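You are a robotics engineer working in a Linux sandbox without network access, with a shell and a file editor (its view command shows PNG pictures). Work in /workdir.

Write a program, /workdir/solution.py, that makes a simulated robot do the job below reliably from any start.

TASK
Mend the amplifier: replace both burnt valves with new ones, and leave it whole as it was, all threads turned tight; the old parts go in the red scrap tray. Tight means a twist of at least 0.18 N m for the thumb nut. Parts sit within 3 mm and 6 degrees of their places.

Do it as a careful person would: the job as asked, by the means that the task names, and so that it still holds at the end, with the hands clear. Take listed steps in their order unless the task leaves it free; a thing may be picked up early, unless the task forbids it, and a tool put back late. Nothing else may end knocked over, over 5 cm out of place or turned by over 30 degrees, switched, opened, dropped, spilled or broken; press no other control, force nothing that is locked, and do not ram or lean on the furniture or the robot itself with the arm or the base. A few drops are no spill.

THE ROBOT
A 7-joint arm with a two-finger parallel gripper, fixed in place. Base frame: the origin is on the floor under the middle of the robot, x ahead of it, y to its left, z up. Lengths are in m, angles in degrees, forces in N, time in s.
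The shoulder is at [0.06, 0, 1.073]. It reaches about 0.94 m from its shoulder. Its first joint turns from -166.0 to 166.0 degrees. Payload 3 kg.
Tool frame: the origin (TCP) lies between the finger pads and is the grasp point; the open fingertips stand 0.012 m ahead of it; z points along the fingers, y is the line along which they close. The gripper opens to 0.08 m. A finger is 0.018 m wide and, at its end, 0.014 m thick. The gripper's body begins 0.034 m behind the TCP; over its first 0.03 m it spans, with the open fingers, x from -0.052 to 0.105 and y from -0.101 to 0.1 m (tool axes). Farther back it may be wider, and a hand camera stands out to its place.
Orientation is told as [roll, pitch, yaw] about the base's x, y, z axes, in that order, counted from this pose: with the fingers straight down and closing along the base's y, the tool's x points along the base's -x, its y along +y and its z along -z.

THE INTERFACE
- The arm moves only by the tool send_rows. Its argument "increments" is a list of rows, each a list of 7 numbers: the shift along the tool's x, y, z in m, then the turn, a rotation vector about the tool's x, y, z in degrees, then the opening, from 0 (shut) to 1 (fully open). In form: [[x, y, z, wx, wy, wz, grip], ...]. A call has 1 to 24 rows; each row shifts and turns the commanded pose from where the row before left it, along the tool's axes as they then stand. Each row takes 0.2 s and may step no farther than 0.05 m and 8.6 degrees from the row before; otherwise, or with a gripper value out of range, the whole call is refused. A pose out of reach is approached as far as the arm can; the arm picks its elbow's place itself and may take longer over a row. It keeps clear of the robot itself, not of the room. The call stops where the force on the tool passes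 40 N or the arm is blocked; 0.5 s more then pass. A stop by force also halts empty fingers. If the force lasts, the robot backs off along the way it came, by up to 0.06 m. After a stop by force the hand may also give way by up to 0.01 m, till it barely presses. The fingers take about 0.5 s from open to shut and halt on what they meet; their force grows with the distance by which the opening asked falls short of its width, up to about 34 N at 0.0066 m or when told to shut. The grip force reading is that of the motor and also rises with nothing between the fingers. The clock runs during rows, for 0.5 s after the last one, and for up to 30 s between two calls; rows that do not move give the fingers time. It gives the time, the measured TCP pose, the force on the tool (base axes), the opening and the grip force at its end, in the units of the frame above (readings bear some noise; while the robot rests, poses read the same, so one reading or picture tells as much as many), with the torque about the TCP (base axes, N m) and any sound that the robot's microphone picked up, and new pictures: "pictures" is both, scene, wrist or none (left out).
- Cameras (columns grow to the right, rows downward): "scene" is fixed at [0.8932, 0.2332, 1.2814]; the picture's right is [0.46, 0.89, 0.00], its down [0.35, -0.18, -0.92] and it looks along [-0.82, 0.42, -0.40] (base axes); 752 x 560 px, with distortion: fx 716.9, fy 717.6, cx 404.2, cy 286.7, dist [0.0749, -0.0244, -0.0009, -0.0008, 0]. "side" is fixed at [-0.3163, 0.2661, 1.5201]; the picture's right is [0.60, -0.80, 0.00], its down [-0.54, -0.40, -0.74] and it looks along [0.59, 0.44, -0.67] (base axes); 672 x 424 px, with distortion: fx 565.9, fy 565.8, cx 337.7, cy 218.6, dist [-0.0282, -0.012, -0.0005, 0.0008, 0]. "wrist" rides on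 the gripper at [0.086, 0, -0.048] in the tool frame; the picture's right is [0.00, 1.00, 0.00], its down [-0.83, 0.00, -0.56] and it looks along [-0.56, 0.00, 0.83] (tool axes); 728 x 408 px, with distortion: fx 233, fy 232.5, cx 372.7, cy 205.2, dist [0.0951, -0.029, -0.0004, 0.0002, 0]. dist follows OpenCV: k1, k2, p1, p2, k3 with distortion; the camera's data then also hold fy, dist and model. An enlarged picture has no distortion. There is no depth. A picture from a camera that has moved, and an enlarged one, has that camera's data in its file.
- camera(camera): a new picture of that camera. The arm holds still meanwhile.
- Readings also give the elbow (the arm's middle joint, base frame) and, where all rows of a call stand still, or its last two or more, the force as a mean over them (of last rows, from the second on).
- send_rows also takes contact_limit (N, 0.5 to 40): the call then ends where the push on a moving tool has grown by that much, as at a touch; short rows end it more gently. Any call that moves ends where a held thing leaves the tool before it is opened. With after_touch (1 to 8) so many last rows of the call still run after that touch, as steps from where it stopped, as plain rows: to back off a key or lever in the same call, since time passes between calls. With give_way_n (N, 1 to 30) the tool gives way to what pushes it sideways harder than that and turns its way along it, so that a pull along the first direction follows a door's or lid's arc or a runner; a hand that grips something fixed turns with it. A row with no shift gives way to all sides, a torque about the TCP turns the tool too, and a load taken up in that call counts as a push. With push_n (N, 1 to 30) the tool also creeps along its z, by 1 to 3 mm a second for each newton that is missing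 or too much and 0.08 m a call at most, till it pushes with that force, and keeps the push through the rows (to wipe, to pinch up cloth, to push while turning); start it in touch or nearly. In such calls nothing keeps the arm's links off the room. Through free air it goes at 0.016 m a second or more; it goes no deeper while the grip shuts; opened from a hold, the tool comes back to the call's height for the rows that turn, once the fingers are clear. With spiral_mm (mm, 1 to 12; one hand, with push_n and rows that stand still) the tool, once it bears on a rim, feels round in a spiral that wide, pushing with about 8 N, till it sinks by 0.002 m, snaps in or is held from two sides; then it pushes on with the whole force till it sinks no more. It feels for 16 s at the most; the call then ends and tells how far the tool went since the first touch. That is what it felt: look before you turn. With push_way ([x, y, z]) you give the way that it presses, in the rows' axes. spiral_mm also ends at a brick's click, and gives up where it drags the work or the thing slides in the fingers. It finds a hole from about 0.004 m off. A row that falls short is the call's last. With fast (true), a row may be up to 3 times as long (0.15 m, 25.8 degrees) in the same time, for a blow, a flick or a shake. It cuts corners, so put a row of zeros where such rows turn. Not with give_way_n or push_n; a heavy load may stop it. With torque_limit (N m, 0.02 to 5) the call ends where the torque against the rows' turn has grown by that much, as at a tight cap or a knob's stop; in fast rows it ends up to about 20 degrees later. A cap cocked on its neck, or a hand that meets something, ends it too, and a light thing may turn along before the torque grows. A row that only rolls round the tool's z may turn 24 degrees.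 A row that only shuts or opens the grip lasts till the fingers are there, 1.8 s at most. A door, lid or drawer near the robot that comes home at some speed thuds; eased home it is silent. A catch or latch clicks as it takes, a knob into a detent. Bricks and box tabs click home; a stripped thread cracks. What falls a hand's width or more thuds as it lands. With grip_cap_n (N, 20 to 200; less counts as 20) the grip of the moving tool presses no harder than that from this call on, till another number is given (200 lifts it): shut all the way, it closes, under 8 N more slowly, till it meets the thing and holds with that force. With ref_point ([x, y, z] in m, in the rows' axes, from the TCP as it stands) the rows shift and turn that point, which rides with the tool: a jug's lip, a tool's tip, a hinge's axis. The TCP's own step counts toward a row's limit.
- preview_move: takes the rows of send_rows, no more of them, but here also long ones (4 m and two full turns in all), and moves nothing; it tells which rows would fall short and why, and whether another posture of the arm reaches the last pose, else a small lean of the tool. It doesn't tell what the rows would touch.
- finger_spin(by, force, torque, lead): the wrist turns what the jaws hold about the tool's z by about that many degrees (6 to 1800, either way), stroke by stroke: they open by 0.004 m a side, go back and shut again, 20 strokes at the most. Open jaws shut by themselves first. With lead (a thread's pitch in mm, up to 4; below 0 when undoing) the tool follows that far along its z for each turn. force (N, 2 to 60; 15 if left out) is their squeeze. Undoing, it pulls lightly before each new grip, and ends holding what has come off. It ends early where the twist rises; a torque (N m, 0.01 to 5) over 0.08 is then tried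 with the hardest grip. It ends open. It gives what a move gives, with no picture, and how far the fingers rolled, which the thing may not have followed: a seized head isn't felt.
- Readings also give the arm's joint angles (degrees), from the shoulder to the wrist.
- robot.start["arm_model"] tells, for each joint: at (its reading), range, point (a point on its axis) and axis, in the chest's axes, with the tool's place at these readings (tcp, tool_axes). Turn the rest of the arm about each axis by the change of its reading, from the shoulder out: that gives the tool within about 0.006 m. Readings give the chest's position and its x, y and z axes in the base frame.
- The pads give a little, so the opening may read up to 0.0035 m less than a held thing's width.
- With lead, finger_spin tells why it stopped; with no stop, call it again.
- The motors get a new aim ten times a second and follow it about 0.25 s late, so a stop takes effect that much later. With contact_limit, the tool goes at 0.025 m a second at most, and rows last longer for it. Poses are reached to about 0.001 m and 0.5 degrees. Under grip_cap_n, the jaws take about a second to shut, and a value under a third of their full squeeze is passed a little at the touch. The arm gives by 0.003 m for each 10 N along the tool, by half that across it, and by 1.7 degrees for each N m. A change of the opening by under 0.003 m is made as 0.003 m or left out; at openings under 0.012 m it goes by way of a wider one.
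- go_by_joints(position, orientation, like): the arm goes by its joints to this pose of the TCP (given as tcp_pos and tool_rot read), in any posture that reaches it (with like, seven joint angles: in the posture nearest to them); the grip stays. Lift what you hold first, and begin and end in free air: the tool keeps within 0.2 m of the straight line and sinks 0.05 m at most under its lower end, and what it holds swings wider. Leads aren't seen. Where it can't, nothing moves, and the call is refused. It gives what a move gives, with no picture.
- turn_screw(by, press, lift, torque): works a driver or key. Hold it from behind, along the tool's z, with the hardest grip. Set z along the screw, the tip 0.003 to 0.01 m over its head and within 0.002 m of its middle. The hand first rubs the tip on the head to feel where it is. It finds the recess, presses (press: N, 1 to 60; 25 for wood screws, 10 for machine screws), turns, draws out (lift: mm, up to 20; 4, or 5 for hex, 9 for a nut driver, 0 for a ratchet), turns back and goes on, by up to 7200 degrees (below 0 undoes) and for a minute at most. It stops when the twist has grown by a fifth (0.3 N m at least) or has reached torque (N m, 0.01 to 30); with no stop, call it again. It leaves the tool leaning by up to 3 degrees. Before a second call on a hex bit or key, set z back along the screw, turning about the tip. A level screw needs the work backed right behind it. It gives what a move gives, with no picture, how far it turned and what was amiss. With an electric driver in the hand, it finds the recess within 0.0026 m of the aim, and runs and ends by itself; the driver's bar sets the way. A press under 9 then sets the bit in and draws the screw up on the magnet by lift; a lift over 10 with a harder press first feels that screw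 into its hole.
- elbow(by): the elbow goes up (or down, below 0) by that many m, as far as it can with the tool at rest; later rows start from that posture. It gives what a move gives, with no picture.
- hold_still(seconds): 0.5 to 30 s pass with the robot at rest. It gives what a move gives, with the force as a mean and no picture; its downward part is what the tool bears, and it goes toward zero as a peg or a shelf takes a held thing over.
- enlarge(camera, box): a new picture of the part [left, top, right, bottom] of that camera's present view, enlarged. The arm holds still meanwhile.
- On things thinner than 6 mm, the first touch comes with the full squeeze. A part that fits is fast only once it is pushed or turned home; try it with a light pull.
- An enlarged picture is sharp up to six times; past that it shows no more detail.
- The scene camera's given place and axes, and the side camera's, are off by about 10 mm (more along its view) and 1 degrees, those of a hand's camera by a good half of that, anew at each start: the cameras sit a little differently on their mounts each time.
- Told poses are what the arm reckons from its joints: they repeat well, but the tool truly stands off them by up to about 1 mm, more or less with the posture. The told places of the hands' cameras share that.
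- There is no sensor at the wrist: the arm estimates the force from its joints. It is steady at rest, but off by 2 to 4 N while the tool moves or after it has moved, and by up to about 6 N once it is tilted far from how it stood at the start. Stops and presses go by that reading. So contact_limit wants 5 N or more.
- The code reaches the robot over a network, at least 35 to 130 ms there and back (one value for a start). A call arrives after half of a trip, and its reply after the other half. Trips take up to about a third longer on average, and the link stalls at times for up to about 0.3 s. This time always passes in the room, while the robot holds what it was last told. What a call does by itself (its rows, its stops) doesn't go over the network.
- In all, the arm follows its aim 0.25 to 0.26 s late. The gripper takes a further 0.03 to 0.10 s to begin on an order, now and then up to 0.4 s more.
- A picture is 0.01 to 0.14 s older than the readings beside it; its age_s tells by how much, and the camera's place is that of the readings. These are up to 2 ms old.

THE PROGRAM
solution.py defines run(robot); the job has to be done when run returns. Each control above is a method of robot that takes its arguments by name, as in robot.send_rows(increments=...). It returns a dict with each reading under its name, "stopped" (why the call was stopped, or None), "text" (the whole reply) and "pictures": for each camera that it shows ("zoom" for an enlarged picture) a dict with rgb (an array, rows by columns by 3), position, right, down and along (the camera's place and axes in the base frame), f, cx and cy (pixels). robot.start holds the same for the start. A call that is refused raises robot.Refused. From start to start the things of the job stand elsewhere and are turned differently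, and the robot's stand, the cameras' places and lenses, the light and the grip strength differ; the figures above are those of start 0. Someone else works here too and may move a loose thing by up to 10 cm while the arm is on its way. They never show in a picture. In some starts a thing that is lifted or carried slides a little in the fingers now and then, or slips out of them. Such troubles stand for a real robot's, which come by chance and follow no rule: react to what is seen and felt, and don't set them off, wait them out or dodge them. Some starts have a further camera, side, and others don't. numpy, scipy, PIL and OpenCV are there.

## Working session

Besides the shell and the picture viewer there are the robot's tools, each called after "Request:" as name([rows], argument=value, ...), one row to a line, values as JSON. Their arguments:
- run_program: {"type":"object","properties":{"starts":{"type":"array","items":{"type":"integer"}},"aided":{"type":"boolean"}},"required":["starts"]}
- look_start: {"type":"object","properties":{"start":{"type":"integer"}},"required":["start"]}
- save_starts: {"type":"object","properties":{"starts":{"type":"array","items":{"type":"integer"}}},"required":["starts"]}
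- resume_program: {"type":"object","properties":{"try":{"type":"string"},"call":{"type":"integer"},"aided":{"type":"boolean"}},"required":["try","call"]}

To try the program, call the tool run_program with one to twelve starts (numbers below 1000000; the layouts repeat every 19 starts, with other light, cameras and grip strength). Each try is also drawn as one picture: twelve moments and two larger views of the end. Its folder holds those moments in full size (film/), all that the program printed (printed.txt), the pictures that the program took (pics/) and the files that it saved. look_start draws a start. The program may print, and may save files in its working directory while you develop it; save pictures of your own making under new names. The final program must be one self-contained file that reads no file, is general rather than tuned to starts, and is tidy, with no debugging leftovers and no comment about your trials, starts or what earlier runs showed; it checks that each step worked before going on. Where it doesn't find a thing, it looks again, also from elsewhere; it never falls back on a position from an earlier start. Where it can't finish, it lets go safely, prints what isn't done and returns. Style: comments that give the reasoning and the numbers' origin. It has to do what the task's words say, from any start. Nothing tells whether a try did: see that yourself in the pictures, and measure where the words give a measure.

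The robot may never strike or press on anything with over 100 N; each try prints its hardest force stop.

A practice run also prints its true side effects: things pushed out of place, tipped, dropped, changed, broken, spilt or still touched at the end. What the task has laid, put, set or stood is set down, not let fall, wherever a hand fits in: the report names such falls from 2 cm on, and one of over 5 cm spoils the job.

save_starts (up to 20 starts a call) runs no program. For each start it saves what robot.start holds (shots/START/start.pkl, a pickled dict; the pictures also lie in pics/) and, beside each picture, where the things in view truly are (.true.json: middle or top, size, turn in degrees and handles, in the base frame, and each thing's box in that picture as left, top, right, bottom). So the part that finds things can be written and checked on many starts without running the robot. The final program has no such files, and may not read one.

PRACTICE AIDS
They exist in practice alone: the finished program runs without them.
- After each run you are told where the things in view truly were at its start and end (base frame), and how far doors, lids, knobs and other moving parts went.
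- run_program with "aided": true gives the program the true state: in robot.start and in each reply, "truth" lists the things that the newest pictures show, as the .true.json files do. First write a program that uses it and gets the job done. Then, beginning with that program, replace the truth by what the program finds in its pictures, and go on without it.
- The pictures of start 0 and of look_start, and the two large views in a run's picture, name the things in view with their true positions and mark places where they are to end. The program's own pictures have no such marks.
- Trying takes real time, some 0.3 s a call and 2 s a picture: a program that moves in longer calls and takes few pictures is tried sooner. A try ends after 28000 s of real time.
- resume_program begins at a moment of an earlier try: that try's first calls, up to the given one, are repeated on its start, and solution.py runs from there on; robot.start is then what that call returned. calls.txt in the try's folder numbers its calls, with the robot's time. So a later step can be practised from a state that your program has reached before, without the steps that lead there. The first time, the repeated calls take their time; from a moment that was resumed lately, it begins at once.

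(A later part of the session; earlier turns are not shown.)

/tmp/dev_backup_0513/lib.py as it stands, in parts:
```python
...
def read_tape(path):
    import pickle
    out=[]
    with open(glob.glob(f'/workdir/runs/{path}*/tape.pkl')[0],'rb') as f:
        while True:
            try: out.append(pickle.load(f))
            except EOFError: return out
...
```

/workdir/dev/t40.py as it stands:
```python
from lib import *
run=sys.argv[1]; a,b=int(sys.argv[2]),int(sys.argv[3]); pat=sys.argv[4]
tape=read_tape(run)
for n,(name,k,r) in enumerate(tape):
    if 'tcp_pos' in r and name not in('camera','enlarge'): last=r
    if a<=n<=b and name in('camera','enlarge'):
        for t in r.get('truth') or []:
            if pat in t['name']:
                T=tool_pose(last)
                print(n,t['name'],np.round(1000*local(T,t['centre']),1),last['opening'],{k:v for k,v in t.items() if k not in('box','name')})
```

```bash
cd /workdir/dev; python3 t40.py 023_start58 117 165 "power valve" | cut -c1-260 | head -20; python3 moved.py 023_start58 023_start60 023_start69
```

```text
117 power valve [-204.4  -47.8  105.3] 0.0394 {'centre': [0.88, 0.284, 0.755], 'size': [0.032, 0.032, 0.086], 'yaw': 129.0, 'tilt': 92, 'foot_top_z': [0.735, 0.776]}
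117 power valve [-127.1  -10.4  128.1] 0.0394 {'centre': [0.796, 0.255, 0.755], 'size': [0.032, 0.032, 0.086], 'yaw': 36.0, 'tilt': 92, 'foot_top_z': [0.735, 0.776]}
119 power valve [ 28.9 -78.4  46.8] 0.0394 {'centre': [0.88, 0.284, 0.755], 'size': [0.032, 0.032, 0.086], 'yaw': 129.0, 'tilt': 92, 'foot_top_z': [0.735, 0.776]}
119 power valve [-10.8   1.1  48.2] 0.0394 {'centre': [0.796, 0.255, 0.755], 'size': [0.032, 0.032, 0.086], 'yaw': 36.0, 'tilt': 92, 'foot_top_z': [0.735, 0.776]}
125 power valve [-243.8 -225.6   55.2] 0.0267 {'centre': [0.88, 0.284, 0.755], 'size': [0.032, 0.032, 0.086], 'yaw': 129.0, 'tilt': 92, 'foot_top_z': [0.735, 0.776]}
125 power valve [-11.1   0.4  17.1] 0.0267 {'centre': [0.555, 0.279, 0.787], 'size': [0.032, 0.032, 0.086], 'yaw': -5.0, 'tilt': 78, 'foot_top_z': [0.759, 0.815]}
130 power valve [-189.2 -322.8  180.2] 0.0267 {'centre': [0.88, 0.284, 0.755], 'size': [0.032, 0.032, 0.086], 'yaw': 129.0, 'tilt': 92, 'foot_top_z': [0.735, 0.776]}
130 power valve [-11.   -0.6  16.6] 0.0267 {'centre': [0.526, 0.386, 0.918], 'size': [0.032, 0.032, 0.086], 'yaw': -1.0, 'tilt': 76, 'foot_top_z': [0.889, 0.947]}
132 power valve [-313.9  -32.3  139. ] 0.0267 {'centre': [0.88, 0.284, 0.755], 'size': [0.032, 0.032, 0.086], 'yaw': 129.0, 'tilt': 92, 'foot_top_z': [0.735, 0.776]}
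132 power valve [-11.5   0.2  16.5] 0.0267 {'centre': [0.58, 0.235, 0.878], 'size': [0.032, 0.032, 0.086], 'yaw': -30.0, 'tilt': 76, 'foot_top_z': [0.849, 0.907]}
134 power valve [124.4 -98.8  43.8] 0.0267 {'centre': [0.88, 0.284, 0.755], 'size': [0.032, 0.032, 0.086], 'yaw': 129.0, 'tilt': 92, 'foot_top_z': [0.735, 0.776]}
134 power valve [-10.9   0.4  17. ] 0.0267 {'centre': [0.715, 0.31, 0.786], 'size': [0.032, 0.032, 0.086], 'yaw': 85.0, 'tilt': 78, 'foot_top_z': [0.758, 0.814]}
139 power valve [  90.8 -167.2  314.6] 0.0267 {'centre': [0.88, 0.284, 0.755], 'size': [0.032, 0.032, 0.086], 'yaw': 129.0, 'tilt': 92, 'foot_top_z': [0.735, 0.776]}
139 power valve [-11.2  -0.1  16.9] 0.0267 {'centre': [0.69, 0.239, 1.053], 'size': [0.032, 0.032, 0.086], 'yaw': 89.0, 'tilt': 76, 'foot_top_z': [1.024, 1.083]}
141 power valve [  20.2 -519.6   47.8] 0.0267 {'centre': [0.88, 0.284, 0.755], 'size': [0.032, 0.032, 0.086], 'yaw': 129.0, 'tilt': 92, 'foot_top_z': [0.735, 0.776]}
141 power valve [-11.5   0.8  16.1] 0.0267 {'centre': [0.386, 0.451, 0.785], 'size': [0.032, 0.032, 0.086], 'yaw': 26.0, 'tilt': 78, 'foot_top_z': [0.757, 0.813]}
146 power valve [ 210.3 -449.3   93.4] 0.0267 {'centre': [0.88, 0.284, 0.755], 'size': [0.032, 0.032, 0.086], 'yaw': 129.0, 'tilt': 92, 'foot_top_z': [0.735, 0.776]}
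146 power valve [-10.5   0.4  16.8] 0.0267 {'centre': [0.431, 0.506, 0.832], 'size': [0.032, 0.032, 0.086], 'yaw': 44.0, 'tilt': 76, 'foot_top_z': [0.803, 0.861]}
148 power valve [ 400.  -315.5   93.2] 0.0267 {'centre': [0.88, 0.284, 0.755], 'size': [0.032, 0.032, 0.086], 'yaw': 129.0, 'tilt': 92, 'foot_top_z': [0.735, 0.776]}
148 power valve [-10.5  -0.   17. ] 0.0267 {'centre': [0.401, 0.481, 0.83], 'size': [0.032, 0.032, 0.086], 'yaw': 75.0, 'tilt': 76, 'foot_top_z': [0.8, 0.859]}
023_start58 #53 nut [0,0,148] y120 t0 | #64 nut [-45,-115,7] y-93 t0 | #81 bar [39,-146,4] y-60 t0 | #99 old [264,-118,20] y3 t92 | #114 old [345,-110,20] y7 t92 | #169 new [-104,-97,16] y76 t92 | #199 bar [1,-174,4] y-150 t0 | #215 bar [15,-189,4] y-180 t0 | #247 nut [-16,-115,7] y-122 t0 | #259 new [-124,-488,-684] y-4 t9 | #260 new [-454,-716,-724] y101 t92
023_start60 #50 nut [0,0,148] y140 t0 | #61 nut [-45,-115,7] y-96 t0 | #78 bar [43,-146,4] y-90 t0 | #96 old [248,-115,20] y72 t92 | #111 old [310,-124,20] y-14 t92 | #126 new [121,-100,15] y-40 t92 | #148 new [293,62,53] y-55 t0 | #178 new [38,0,89] y2 t0 | #184 new [261,-22,16] y126 t92 | #184 old [250,-124,20] y-86 t92 | #184 old [308,-136,20] y-8 t92 | #184 tray [274,-139,16] y-5 t0 | #246 new [-38,0,89] y0 t0
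023_start69 #51 nut [-1,-1,148] y128 t0 | #62 nut [-45,-115,7] y-113 t0 | #79 bar [-134,-146,4] y-91 t0 | #97 old [250,-128,20] y5 t92 | #113 old [310,-101,20] y-81 t92 | #129 new [243,52,53] y-18 t0 | #157 new [-38,-1,89] y0 t0 | #164 holder [285,53,20] y-1 t7 | #165 holder [286,53,12] y-1 t0 | #184 holder [301,4,12] y-180 t0 | #395 bar [-130,-146,4] y-90 t0
```

```bash
cd /workdir/dev; W=200 ./lg 023_start60 175 215; echo; W=200 ./lg 023_start69 157 232
```

```text
#176 send_r 1r t465 [0.4828,0.4149,0.8558] [0,-10,90] F [-7,-5,22] Tz 0.19 o 0.0276 40 q [19,26,24,123,-5,26,-45]  heard: snap
@176 pushed 0.012 [0.4828,0.4149,0.8558] [-7.0,-5.2,22.2] True
@179 PLAN new 1 9.0236 [-15.3415,5.2622,38.9404] [0.9635,0.0429,-0.2642] 74.1202 goal [120.5189,-100.6977,15.6762]
@181 confirm new 1 0.7311 [0.5691,0.5333,0.0113] -0.0453
@183 lower [-1.1028,-0.5408,0.3841]
@184 MISHAP new 1: the jaws did not shut to its width
@192 examine new 1 0.2079 [303.3705,20.9383,15.6722] 0.3947
@194 spot new 1 0.4629 [261.6655,-19.5602,16.0]
@200 examine new 1 0.7557 [260.5582,-21.4217,15.623] 36.3175
@200 PLAN new 1 3.5526 [-4.6985,0.0,50.7101] [0.9397,0.0,-0.342] 28.6 goal [292.5605,63.3163,53.2267]
@203 confirm new 1 0.7379 [-0.1217,-0.1701,-0.0399] -0.1293
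@205 lower [0.1157,-0.2954,-0.5803]
#212 send_r 14r contact=6.0 t531 [0.7086,0.275,0.8144] [0,70,-71] F [-1,-1,-1] Tz -0.04 o 0.0276 40 q [5,62,5,72,64,81,46] stopped in row 13: TOUCH
@212 lower [0.05,-0.0193,-0.4135]

@158 PLAN holder 5.5324 [44.0,0.0,19.0] [0.0,0.0,-1.0] 56.0 goal [300.0002,5.0017,8.0147]
@160 confirm holder 0.9666 [0.3893,0.0148,-0.012] 0.0561
@162 lower [-0.2613,0.0171,0.679]
#165 send_r 3r t495 [0.7524,0.2137,0.8039] [0,0,135] F [1,-1,-1] Tz 0.11 o 0.0 31 q [4,53,17,81,-18,50,-109] stopped in row 1: the held thing left the tool
@165 MISHAP holder: it slipped out of the fingers
@168 spot holder 1.5243 [286.3989,53.5536,8.0]
@172 examine holder 0.9725 [286.8902,52.7037,8.1341] 179.3592
@172 PLAN holder 5.3365 [-33.0,0.0,19.0] [0.0,0.0,-1.0] 56.0 goal [300.0002,5.0017,8.0147]
@174 confirm holder 0.9152 [0.0973,-0.1631,0.1221] -0.0766
@176 lower [0.3394,0.4424,-0.0401]
#183 send_r 18r contact=6.0 t546 [0.6849,0.2208,0.7592] [0,0,135] F [0,0,1] Tz 0.2 o 0.0556 44 q [2,49,19,98,-23,38,-101] stopped in row 13: TOUCH
@183 lower [0.4283,-0.4571,0.4057]
@189 examine holder 0.9164 [301.3374,5.0037,7.9817] -0.2395
@189 PLAN new 1 6.1785 [-4.924,0.0,31.1318] [0.9848,0.0,0.1736] 28.6 goal [90.0,-115.4997,15.6762]
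@191 confirm new 1 0.5755 [0.0571,0.5477,-0.0479] -0.1455
#193 send_r 13r contact=6.0 t566 [0.7412,0.2954,0.7912] [3,7,-45] F [1,0,-1] Tz 0.11 o 0.0386 0 q [25,56,-5,73,15,52,58] stopped in row 2: TOUCH
@193 lower [0.6963,-0.642,30.9393]
@193 MISHAP new 1: a finger met something on its way down
@201 examine new 1 0.7519 [256.0295,97.8012,15.3021] 178.9116
@201 PLAN new 1 6.3128 [-5.0,0.0,10.0] [1.0,0.0,-0.0] 32.0 goal [90.0,-115.4997,15.6762]
@204 confirm new 1 0.6422 [0.0141,-0.0717,-0.0312] -0.0135
#205 send_r 1r t594 [0.7557,0.2805,0.7976] [0,-2,-46] F [2,-2,0] Tz 0.21 o 0.0416 0 q [29,57,-10,73,8,50,65] stopped in row 1: the force on the tool passed its limit at 40 N (the readings are from aft
#206 send_r 15r contact=6.0 t595 [0.7559,0.2804,0.7958] [1,-2,-46] F [-1,-2,1] Tz 0.21 o 0.0416 0 q [29,57,-9,73,8,50,65] stopped in row 3: TOUCH
@206 lower [0.6076,-0.6253,35.1037]
@206 MISHAP new 1: a finger met something on its way down
@214 examine new 1 0.756 [256.1552,97.7673,15.0212] 178.9149
@214 PLAN bar 5.5701 [0.0,0.0,13.8] [0.0,0.0,-1.0] 32.0 goal [-135.677,-145.2077,8.0]
@217 confirm bar 0.9984 [-0.0512,0.3444,-0.0405] -0.0402
@219 lower [-0.5777,0.611,0.6963]
#225 send_r 18r contact=6.0 t642 [0.294,0.3994,0.7544] [0,0,45] F [1,0,1] Tz 0.18 o 0.0305 44 q [37,28,17,140,-32,15,38] stopped in row 13: TOUCH
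@225 lower [0.6979,0.0499,0.8187]
@231 examine bar 0.9334 [-135.0316,-144.9022,7.9322] -90.2005
@231 PLAN new 1 6.3365 [-5.0,0.0,32.0] [1.0,0.0,-0.0] 28.6 goal [105.5154,-130.7003,15.6762]
```

```bash
cd /workdir/dev; W=220 ./lg 023_start69 232 400 | grep -v "^@[0-9]* \(examine\|confirm\)" | head -70; cat > t41.py <<'E'
from lib import *
tape=read_tape('023_start69')
ims=[list(tape[n][2]['pictures'].values())[0]['rgb'] for n in (191,204)]
print([ (k,v) for k,v in tape[0][2].items() if k in('pictures',)][0][1].keys())
E
python3 t41.py; W=520 C=2 ./pv 023_start69 191 204 22 160; ls /workdir/runs/023_start69 /workdir/runs/023_start69/film
```

```text
#235 send_r 12r contact=6.0 t661 [0.7392,0.2967,0.7746] [-6,2,134] F [1,-2,0] Tz 0.19 o 0.0386 0 q [6,58,22,80,-28,41,-96] stopped in row 7: TOUCH
@235 lower [-0.1633,-0.0523,15.0023]
@235 MISHAP new 1: a finger met something on its way down
@244 PLAN new 1 6.5573 [-5.0,0.0,10.0] [1.0,0.0,-0.0] 32.0 goal [90.0,-115.4997,15.6762]
#247 send_r 1r t682 [0.7559,0.2811,0.7973] [0,2,134] F [-2,-1,2] Tz 0.31 o 0.0416 0 q [18,56,5,73,-7,50,-108] stopped in row 1: the force on the tool passed its limit at 40 N (the readings are from after the stop)
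#248 send_r 15r contact=6.0 t683 [0.7562,0.2809,0.7961] [-1,2,134] F [-2,-4,-1] Tz 0.11 o 0.0416 0 q [18,56,5,73,-8,49,-108] stopped in row 3: TOUCH
@248 lower [1.2647,-0.2925,35.7636]
@248 MISHAP new 1: a finger met something on its way down
@256 PLAN bar 5.7197 [0.0,0.0,13.8] [0.0,0.0,-1.0] 32.0 goal [-135.677,-145.2077,8.0]
@261 lower [0.2344,-0.597,-0.6971]
#267 send_r 18r contact=6.0 t726 [0.2927,0.3993,0.7528] [0,0,45] F [0,1,0] Tz 0.25 o 0.0308 44 q [49,27,8,141,-17,13,27] stopped in row 14: TOUCH
@267 lower [-0.6021,-0.0501,-0.7813]
@273 PLAN new 1 7.0304 [-4.924,0.0,10.8682] [0.9848,0.0,-0.1736] 32.0 goal [90.0,-115.4997,15.6762]
#277 send_r 12r contact=6.0 t745 [0.7547,0.2811,0.7754] [-6,12,133] F [2,-2,0] Tz 0.19 o 0.0418 0 q [15,56,10,81,-29,36,-92] stopped in row 7: TOUCH
@277 lower [0.7401,-0.6649,15.2841]
@277 MISHAP new 1: a finger met something on its way down
@285 PLAN new 1 7.3983 [-4.924,0.0,10.8682] [0.9848,0.0,-0.1736] 32.0 goal [90.0,-115.4997,15.6762]
#290 send_r 13r contact=6.0 t772 [0.7561,0.2814,0.7911] [3,-12,-46] F [0,-1,0] Tz 0.2 o 0.0418 0 q [33,55,-12,80,0,39,72] stopped in row 3: TOUCH
@290 lower [0.9702,-0.1222,30.89]
@290 MISHAP new 1: a finger met something on its way down
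@298 PLAN bar 5.9624 [0.0,0.0,13.8] [0.0,0.0,-1.0] 32.0 goal [-135.677,-145.2077,8.0]
@303 lower [0.171,0.3423,0.716]
#309 send_r 18r contact=6.0 t818 [0.2929,0.4001,0.7541] [0,0,45] F [1,-2,1] Tz 0.19 o 0.0305 44 q [36,28,18,140,-33,15,39] stopped in row 14: TOUCH
@309 lower [-0.4021,0.7499,0.5187]
@315 PLAN new 1 7.7549 [-1.9696,0.0,39.6527] [0.9848,0.0,0.1736] 28.6 goal [90.0,-115.4997,15.6762]
#318 send_r 1r t837 [0.735,0.3011,0.7979] [0,8,-46] F [0,-1,0] Tz 0.21 o 0.0386 0 q [15,57,11,72,-2,54,69] stopped in row 1: the force on the tool passed its limit at 40 N (the readings are from after the stop)
#319 send_r 17r contact=6.0 t838 [0.7359,0.3015,0.7976] [1,8,-46] F [-2,-3,1] Tz 0.26 o 0.0386 0 q [15,57,11,72,-2,54,68] stopped in row 3: TOUCH
@319 lower [0.3802,-0.3258,41.4456]
@319 MISHAP new 1: a finger met something on its way down
@328 PLAN new 1 7.8315 [-7.5175,0.0,37.2638] [0.9397,0.0,0.342] 28.6 goal [90.0,-115.4997,15.6762]
#333 send_r 12r contact=6.0 t870 [0.7356,0.2992,0.778] [7,18,-44] F [2,0,2] Tz 0.0 o 0.0386 0 q [25,59,-7,71,31,56,47] stopped in row 7: TOUCH
@333 lower [-0.2942,-0.8838,16.2022]
@333 MISHAP new 1: a finger met something on its way down
@341 PLAN bar 5.5856 [0.0,0.0,13.8] [0.0,0.0,-1.0] 32.0 goal [-135.677,-145.2077,8.0]
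@346 lower [0.9976,0.523,0.4345]
#352 send_r 18r contact=6.0 t920 [0.2945,0.3999,0.7538] [0,0,45] F [0,-1,1] Tz 0.04 o 0.0305 44 q [44,27,12,141,-23,14,32] stopped in row 14: TOUCH
@352 lower [1.1979,0.5499,0.2187]
@358 PLAN new 1 7.8847 [-5.0,0.0,40.0] [1.0,0.0,-0.0] 28.6 goal [90.0,-115.4997,15.6762]
#362 send_r 12r contact=6.0 t940 [0.7338,0.3025,0.7748] [-6,2,134] F [1,-1,0] Tz 0.17 o 0.0386 0 q [11,56,16,82,-21,39,-99] stopped in row 7: TOUCH
@362 lower [-0.039,0.228,15.5566]
@362 MISHAP new 1: a finger met something on its way down
@370 PLAN new 1 8.1793 [-7.5175,0.0,46.2638] [0.9397,0.0,0.342] 28.6 goal [90.0,-115.4997,15.6762]
#375 send_r 12r contact=6.0 t968 [0.73,0.3055,0.7769] [7,18,-43] F [-1,-2,2] Tz 0.18 o 0.0386 0 q [21,58,0,73,24,53,50] stopped in row 8: TOUCH
@375 lower [-0.0705,-0.7014,15.4014]
@375 MISHAP new 1: a finger met something on its way down
@383 PLAN bar 5.6401 [0.0,0.0,13.8] [0.0,0.0,-1.0] 32.0 goal [-135.677,-145.2077,8.0]
@388 lower [0.4516,-0.3075,0.0354]
#394 send_r 18r contact=6.0 t1014 [0.293,0.4003,0.7538] [0,0,45] F [1,0,1] Tz 0.18 o 0.0305 44 q [38,28,16,140,-31,14,38] stopped in row 13: TOUCH
@394 lower [-0.3021,0.9499,0.2187]
@400 PLAN new 1 8.5295 [-4.924,0.0,48.1318] [0.9848,0.0,0.1736] 28.6 goal [105.5154,-130.7003,15.6762]
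dict_keys(['scene', 'wrist', 'side'])
/workdir/runs/023_start69:
calls.txt
film
film.png
log.txt
pics
printed.txt
solution.py
tape.pkl

/workdir/runs/023_start69/film:
00_0s.png
01_31s.png
02_55s.png
03_89s.png
04_288s.png
05_362s.png
06_457s.png
07_594s.png
08_754s.png
09_1014s.png
10_1261s.png
11_1514s.pngTraceback (most recent call last):
  File "/workdir/dev/./pv", line 4, in <module>
    pics(sys.argv[1],[int(a) for a in sys.argv[2:]],int(os.environ.get('W',480)),int(os.environ.get('C',3)))
    ~~~~^^^^^^^^^^^^^^^^^^^^^^^^^^^^^^^^^^^^^^^^^^^^^^^^^^^^^^^^^^^^^^^^^^^^^^^^^^^^^^^^^^^^^^^^^^^^^^^^^^^^
  File "/workdir/dev/lib.py", line 84, in pics
    rgb=list(tape[n][2]['pictures'].values())[0]['rgb']; im=cv2.resize(rgb,(W,int(W*rgb.shape[0]/rgb.shape[1])),interpolation=cv2.INTER_AREA)
        ~~~~~~~~~~~~~~~~~~~~~~~~~~~~~~~~~~~~~^^^
IndexError: list index out of range
```

View /workdir/pics/a.png

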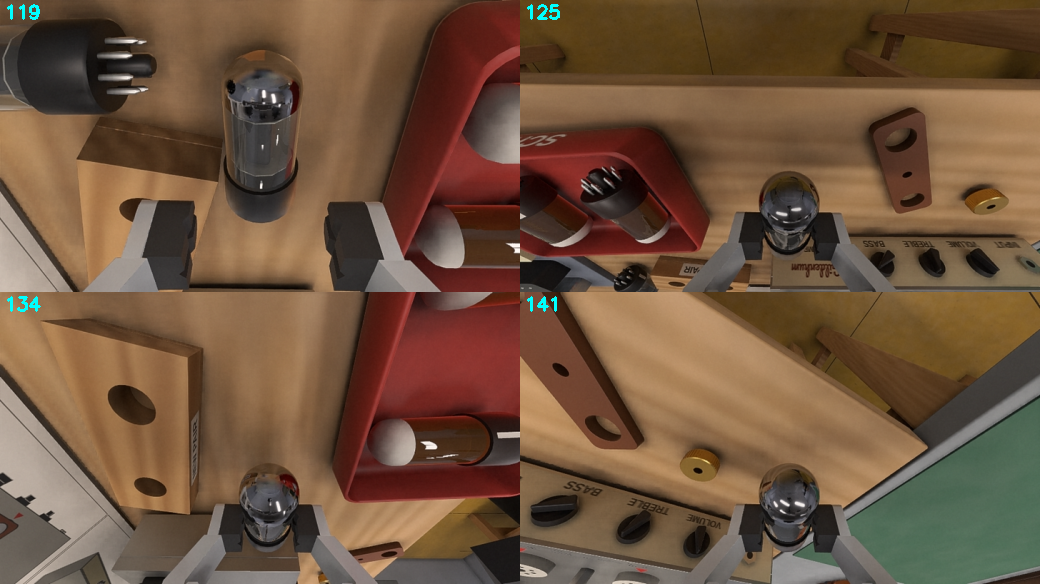

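```bash
cd /workdir/dev; ALL=1 W=150 ./lg 023_start69 188 207; W=520 C=2 ./pv 023_start69 191 22
```

```text
#188 send_r 3r t552 [0.6851,0.1629,0.8676] [0,0,105] F [1,-2,0] Tz 0.15 o 0.0675 0 q [-1,33,17,105,-13,44,-82] 
#189 enlarge wrist [158,110,513,308]
@189 examine holder 0.9164 [301.3374,5.0037,7.9817] -0.2395
@189 PLAN new 1 6.1785 [-4.924,0.0,31.1318] [0.9848,0.0,0.1736] 28.6 goal [90.0,-115.4997,15.6762]
#190 send_r 23r t564 [0.7422,0.2954,0.806] [0,8,-45] F [2,-2,2] Tz 0.18 o 0.0386 0 q [26,56,-5,70,14,57,60] 
#191 enlarge wrist [180,145,563,359]
@191 confirm new 1 0.5755 [0.0571,0.5477,-0.0479] -0.1455
#192 send_r 1r t565 [0.7406,0.2951,0.7926] [2,8,-45] F [-5,-5,11] Tz 0.14 o 0.0386 0 q [25,57,-5,73,15,53,58] 
#193 send_r 13r contact=6.0 t566 [0.7412,0.2954,0.7912] [3,7,-45] F [1,0,-1] Tz 0.11 o 0.0386 0 q [25,56,-5,73,15,52,58] stopped in row 2: TOUCH
@193 lower [0.6963,-0.642,30.9393]
@193 MISHAP new 1: a finger met something on its way down
#194 send_r 1r t566 [0.7412,0.2953,0.7915] [2,8,-45] F [-1,-2,1] Tz 0.14 o 0.0486 0 q [25,56,-5,73,15,52,58] 
#195 send_r 4r t568 [0.7414,0.2954,0.8358] [2,8,-45] F [2,0,1] Tz 0.07 o 0.0486 0 q [26,52,-5,74,14,56,59] 
#196 send_r 2r t569 [0.7719,0.2646,0.8828] [0,0,-45] F [2,-1,-2] Tz 0.12 o 0.0486 0 q [27,51,-10,69,9,60,61] 
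#197 enlarge wrist [221,36,525,206]
#198 send_r 17r t573 [0.7564,0.2877,0.8632] [0,0,75] F [1,-2,0] Tz 0.08 o 0.0486 0 q [15,52,11,72,-11,58,-48] 
#199 enlarge wrist [253,112,535,270]
#200 send_r 17r t577 [0.7492,0.2798,0.8631] [0,0,-165] F [2,-1,-1] Tz 0.02 o 0.0486 0 q [0,54,31,74,-29,60,-159] 
#201 enlarge wrist [210,112,492,270]
@201 examine new 1 0.7519 [256.0295,97.8012,15.3021] 178.9116
@201 PLAN new 1 6.3128 [-5.0,0.0,10.0] [1.0,0.0,-0.0] 32.0 goal [90.0,-115.4997,15.6762]
#202 send_r 24r t590 [0.7531,0.28,0.8704] [-1,0,27] F [1,-1,0] Tz 0.04 o 0.0416 0 q [20,49,3,75,-4,56,-2] 
#203 send_r 12r t592 [0.7554,0.281,0.8067] [0,-2,-46] F [1,0,1] Tz 0.21 o 0.0416 0 q [29,56,-9,72,8,52,65] 
#204 enlarge wrist [159,88,588,328]
@204 confirm new 1 0.6422 [0.0141,-0.0717,-0.0312] -0.0135
#205 send_r 1r t594 [0.7557,0.2805,0.7976] [0,-2,-46] F [2,-2,0] Tz 0.21 o 0.0416 0 q [29,57,-10,73,8,50,65] stopped in row 1: the force on the tool p
#206 send_r 15r contact=6.0 t595 [0.7559,0.2804,0.7958] [1,-2,-46] F [-1,-2,1] Tz 0.21 o 0.0416 0 q [29,57,-9,73,8,50,65] stopped in row 3: TOUCH
@206 lower [0.6076,-0.6253,35.1037]
@206 MISHAP new 1: a finger met something on its way down
#207 send_r 1r t596 [0.756,0.2801,0.7963] [0,-2,-46] F [-2,-4,1] Tz 0.14 o 0.0516 0 q [29,57,-9,73,8,50,65] Traceback (most recent call last):
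  File "/workdir/dev/./pv", line 4, in <module>
    pics(sys.argv[1],[int(a) for a in sys.argv[2:]],int(os.environ.get('W',480)),int(os.environ.get('C',3)))
    ~~~~^^^^^^^^^^^^^^^^^^^^^^^^^^^^^^^^^^^^^^^^^^^^^^^^^^^^^^^^^^^^^^^^^^^^^^^^^^^^^^^^^^^^^^^^^^^^^^^^^^^^
  File "/workdir/dev/lib.py", line 84, in pics
    rgb=list(tape[n][2]['pictures'].values())[0]['rgb']; im=cv2.resize(rgb,(W,int(W*rgb.shape[0]/rgb.shape[1])),interpolation=cv2.INTER_AREA)
        ~~~~~~~~~~~~~~~~~~~~~~~~~~~~~~~~~~~~~^^^
IndexError: list index out of range
```

View /workdir/runs/023_start69/film/07_594s.png

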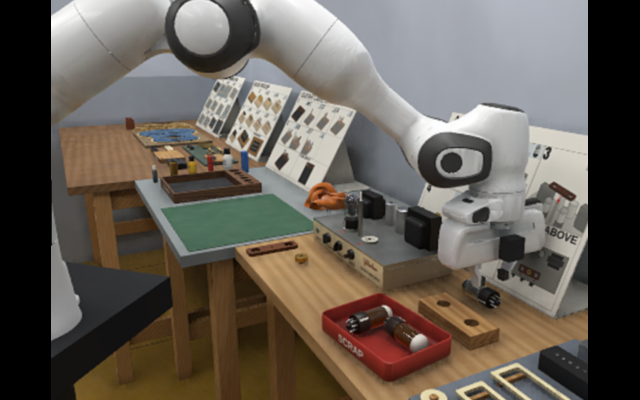

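```bash
cd /workdir/dev; W=150 ./lg 023_start69 18 48; grep -h "examine card\|spot card" ../runs/02[0-3]*/log.txt | head -60; python3 - <<'E'
from lib import *
t=read_tape('023_start69')
for n,(name,k,r) in enumerate(t[:30]):
    print(n,name,list(r.get('pictures',{}).keys()), [ (x['name'],x.get('centre'),x.get('size'),x.get('yaw')) for x in r.get('truth') or [] if 'card' in x['name'] or 'instr' in x['name']])
E
```

```text
#19 send_r 12r contact=6.0 t37 [0.4915,0.4062,0.9048] [0,0,43] F [0,0,0] Tz 0.16 o 0.0 34 q [26,21,18,118,-9,42,6] stopped in row 5: TOUCH
@19 lower [-0.4308,-0.0894,0.6959]
@21 calibrate [0.4919,0.4063,0.7398] -44.9439 0.9343 [-0.0008,-0.0019,0.0002,0.5691,0.0683,0.3587]
@21 calibrate [0.4918,0.4061,0.7398] -44.9574 0.8032 [-0.0008,-0.0023,0.0001,0.3765,0.0585,0.3705]
@23 spot card 0.758 [201.0,141.0,8.0]
@23 examine card 0.168 [201.3747,143.5316,8.0025] -8.4897
@23 spot tray 0.707 [288.6122,-121.9642,8.0]
@23 examine tray 1.0 [289.4929,-124.0969,7.8018] 6.8833
@23 spot holder 1.5183 [276.0,52.0,8.0]
@27 examine holder 0.9781 [275.2203,51.1387,8.2489] -0.0244
@31 examine new 0 0.2047 [235.7182,51.3155,53.2547] -0.0244
@31 examine new 0 0.2012 [308.6442,56.3124,53.254] -0.0244
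@33 spot new 0 0.7855 [360.7128,30.065,16.0]
@39 examine new 0 0.7214 [358.4835,23.3667,15.7776] 57.3208
@39 spot new 1 0.7508 [257.0706,101.9771,16.0]
@45 examine new 1 0.7225 [256.4753,97.1405,15.6789] 179.8405
@45 PLAN nut 0.1096 [0.0,0.0,14.8] [0.0,0.0,-1.0] 26.0 goal [0.0,0.0,146.0]
@47 confirm nut 0.8788 [-0.2487,-0.4666,0.1724] -0.0
spot card 1.0 [0.877, 0.3664, 0.7471]
examine card 1.0 [0.882, 0.3648, 0.7471] -46.0567
spot card 1.0 [0.8237, 0.4225, 0.7491]
examine card 0.975 [0.8286, 0.4214, 0.7491] -44.8541
spot card 0.9385 [0.451, 0.521, 0.7466]
examine card 0.871 [0.4457, 0.5222, 0.7466] -45.2483
spot card 1.0 [0.5653, 0.4698, 0.7473]
examine card 1.0 [0.5693, 0.468, 0.7473] -45.4417
spot card 1.0 [0.676, 0.3615, 0.7463]
examine card 0.9429 [0.6779, 0.3611, 0.7463] -45.75
spot card 1.0 [0.7848, 0.4575, 0.746]
examine card 1.0 [0.7915, 0.4555, 0.746] -44.8717
spot card 1.0 [0.3984, 0.5576, 0.7465]
examine card 0.9783 [0.4032, 0.5556, 0.7465] -45.7177
spot card 1.0 [0.8388, 0.0066, 0.7483]
examine card 0.9206 [0.8425, 0.0027, 0.7483] -89.3812
spot card 0.7695 [319.0, 163.0, 8.0]
examine card 0.8727 [322.8629, 158.9745, 7.9932] 0.6579
spot card 1.0 [301.0, 147.0, 8.0]
examine card 1.0 [305.9845, 148.4681, 8.0027] -1.1965
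spot card 1.0 [321.0, 149.0, 8.0]
examine card 0.92 [326.3197, 151.5285, 8.0031] 0.2123
spot card 0.7577 [257.0, 143.0, 8.0]
examine card 0.9091 [257.0759, 146.125, 8.0031] -1.4064
spot card 0.758 [201.0, 141.0, 8.0]
examine card 0.168 [201.3747, 143.5316, 8.0025] -8.4897
spot card 1.0 [343.0, 153.0, 8.0]
examine card 1.0 [341.5432, 151.1384, 7.9976] -0.1951
0 start ['scene', 'wrist', 'side'] []
1 send_rows [] []
2 camera ['wrist'] []
3 send_rows [] []
4 enlarge ['zoom'] []
5 send_rows [] []
6 enlarge ['zoom'] []
7 send_rows [] []
8 enlarge ['zoom'] []
9 send_rows [] []
10 enlarge ['zoom'] []
11 send_rows [] []
12 enlarge ['zoom'] []
13 send_rows [] []
14 enlarge ['zoom'] []
15 send_rows [] []
16 send_rows [] []
17 send_rows [] []
18 send_rows [] []
19 send_rows [] []
20 send_rows [] []
21 send_rows [] []
22 send_rows [] []
23 enlarge ['zoom'] []
24 send_rows [] []
25 enlarge ['zoom'] []
26 send_rows [] []
27 enlarge ['zoom'] []
28 send_rows [] []
29 enlarge ['zoom'] []
```

```bash
cd /workdir/dev; W=1000 C=1 ./pv 023_start69 23
```

```text
(no output)
```

View /workdir/pics/a.png

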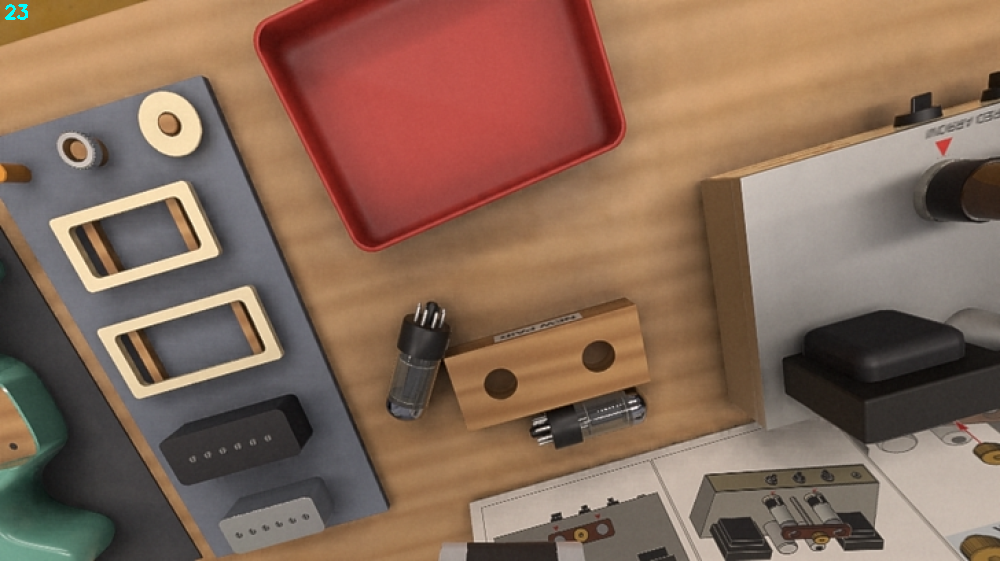

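```bash
cd /workdir/dev; for f in ../runs/0[12]*/log.txt; do awk -v f=$f '/^PLAN/{p=($0~/ 7[0-9]\.[0-9]+ goal/); if(p){n=0; print f, substr($0,1,110)}} p&&/grip_ca/{match($0,/ o [0-9.]+ [0-9]+/); print "     ",substr($0,RSTART,RLENGTH)} p&&/MISHAP/{print "     ",$0}' $f; done; cat mock.py
```

```text
../runs/023_start57/log.txt PLAN new 0 6.0303 [-3.0, -8.9066, 36.6625] [1.0, -0.0, -0.0] 74.1202 goal [105.004, -145.0175, 15.6762]
       o 0.0735 37
../runs/023_start57/log.txt PLAN new 1 13.111 [-6.0, 8.9066, 36.6625] [1.0, -0.0, 0.0] 74.1202 goal [105.004, -145.0175, 15.6762]
       o 0.0735 38
../runs/023_start58/log.txt PLAN new 1 13.6011 [-8.4383, 9.3563, 37.7722] [0.988, 0.0419, -0.1487] 74.1202 goal [60.0688, -219.1176, 22.11
       o 0.0735 42
      MISHAP new 1: it slipped out of the fingers
../runs/023_start59/log.txt PLAN new 1 7.8412 [-6.0, -5.3018, 35.481] [1.0, -0.0, -0.0] 73.3559 goal [90.0715, -145.0177, 15.6762]
       o 0.0725 37
../runs/023_start60/log.txt PLAN new 1 9.0236 [-15.3415, 5.2622, 38.9404] [0.9635, 0.0429, -0.2642] 74.1202 goal [120.5189, -100.6977, 15.
       o 0.0 28
      MISHAP new 1: the jaws did not shut to its width
../runs/023_start72/log.txt PLAN new 0 6.2226 [-3.0, -8.9066, 36.6625] [1.0, -0.0, -0.0] 74.1202 goal [105.0, -145.4997, 15.6762]
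       o 0.0734 42
from lib import *
import traceback as _tb
LOG=[]
def say(*a):
    LOG.append(' '.join(str(np.round(x,2).tolist() if isinstance(x,(np.ndarray,np.floating,float)) else x) for x in a))
import lib; lib.say=say
class Bot:
    class Refused(Exception): pass
    def __init__(self,i):
        self.start=pickle.load(open(f'/workdir/shots/{i}/start.pkl','rb')); self.r=dict(self.start); self.n=0; self.short=0; self.rows=0
    def reply(self,p,R,opening,stopped=None,torque=0):
        j=self.job; lean,tw=lean_and_twist(R); tw=self.tw=wrap(tw,getattr(self,'tw',j.here()[6]))
        q,ok=j.kin.solve(p,R,tw); self.n+=1
        return dict(tcp_pos=p,tool_rot=Rotation.from_matrix(R@FINGERS_DOWN).as_euler('xyz',degrees=True),**{'joint angles':q[0]},wrist_force=[0,0,0],torque=[0,0,torque],opening=opening,stopped=stopped,text='snap')
    def send_rows(self,increments,**k):
        j=self.job; p,R=j.p,j.R
        for r in increments:
            assert np.linalg.norm(r[:3])<=0.05 and np.linalg.norm(r[3:6])<=8.6 and 0<=r[6]<=1,r
            p=p+R@r[:3]; R=R@from_rotvec(r[3:6]); self.rows+=1
            self.tw=wrap(lean_and_twist(R)[1],getattr(self,'tw',j.here()[6]))
        o=increments[-1][6]*0.08
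        if o<0.002 and j.grasp and not j.feeling: o=j.grasp.width-0.001
        return self.reply(p,R,o,torque=0.5)
    def hold_still(self,seconds): j=self.job; return self.reply(j.p,j.R,j.opening)
    def elbow(self,by): return self.hold_still(1)
    def finger_spin(self,by,force,torque,lead):
        j=self.job; return self.reply(j.p+(0.012 if by<0 else 0)*UP,j.R,0.025,'come off' if by<0 else 'twist')
    def go_by_joints(self,position,orientation,like):
        LOG.append('BYJOINTS'); j=self.job; p=np.array(position); R=Rotation.from_euler('xyz',orientation,degrees=True).as_matrix()@FINGERS_DOWN
        self.tw=j.station(p,R,np.array(like))[6]; return self.reply(p,R,j.opening)
class Mock(Job):
    feeling=False
    def picture(self,*a): return None
    def confirm(self,name): return True
    def lower(self,p,R,beyond=0): self.move(p,R); return 0.0
    def feel_top(self,*a):
        self.feeling=True; r=super().feel_top(*a); self.feeling=False; return r
    def measure(self,name,views,pose,rough=True):
        if is_valve(name) and not standing(pose): pose=resting('new',np.append(middle(name,pose)[:2],place(pose,VALVE_SKIN)[:,2].min()),rot_z(heading(pose[1][:,2]))@rot_y(92))
        if name=='nut' and not self.on_deck(pose[0]):
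            t=angle_between(pose[1][:,2],UP); pose=resting('nut',np.append(pose[0][:2],self.scene.bench),rot_z(heading(pose[1][:,2]))@rot_y(0 if t<45 else 90 if t<135 else 180))
        return pose,1.0
    def check_tray(self,names):
        self.look(self.scene.poses['tray'][0],0.125,0.24,self.front(),88)
        for n in names: self.scene.poses[n]=self.measure(n,None,self.scene.poses[n])[0]
    def locate_mark(self,name):
        p,R=self.scene.poses[name]; a=self.rng.uniform(0,360); self.look(p,0.035,0.15,a,48); self.scene.poses[name]=p,rot_z(a); return True
    def survey(self):
        self.rng=np.random.default_rng(self.i); P=self.P; amp=P['amp']; self.set_amp(amp); self.scene.poses.update(P)
        self.scene.clutter=[box(amp,[0.44,-0.25,0],[1.0,0.14,0.04]),box(amp,[-1,-0.22,0],[-0.19,0.4,0.04])]; self.scene.edge=-0.22
        az=self.kin.azimuth(amp[0]); self.travel(self.kin.shoulder*[1,1,0]+0.45*direction(az)+1.15*UP,down(az))
    def route(self,goal,worst=8.0):
        w=super().route(goal,worst)
        if w:
            p,R,t=self.path(w,0.012,6); g,ok=self.clearances(p,R,t); miss=np.sum(~ok[np.argmax(ok):])
            if miss: LOG.append('MISS%d'%miss)
        return w
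    def grip(self,plan):
        R=chain(plan.start,plan.grasp.pose)[1]
        g=local(self.scene.frame,middle(plan.name,plan.goal))
        LOG.append('>%s c%.0f L%d%s%s'%(plan.name.replace(' ',''),plan.cost,angle_between(R[:,2],-UP),' end' if plan.grasp.width>0.07 else '',' !' if self.caution<1 else '')+(' (%d,%d)'%tuple(1000*g[:2]) if plan.name=='holder' or plan.name in NEW and not standing(plan.goal) else ''))
        super().grip(plan)
def mock(i,change=None):
    del LOG[:]; b=Bot(i); j=Mock(b); b.job=j; j.i=i; j.P=pickle.load(open('/workdir/dev/layouts.pkl','rb'))[i]
    if change: change(j)
    t=time.time()
    try: j.mend(); res='OK'
    except Exception as e: res='FAIL '+(str(e) if isinstance(e,GiveUp) else ' / '.join(l.strip() for l in _tb.format_exc().split('\n')[-6:] if '^' not in l))
    print(i,res,'%ds %dcalls'%(time.time()-t,b.n),' '.join(l for l in LOG if l[0]=='>' or l.split()[0][:4] in('MISH','MISS','BYJO','SHOR')),flush=True)
    return j
if __name__=='__main__':
    for i in map(int,sys.argv[1:]): mock(i)
```

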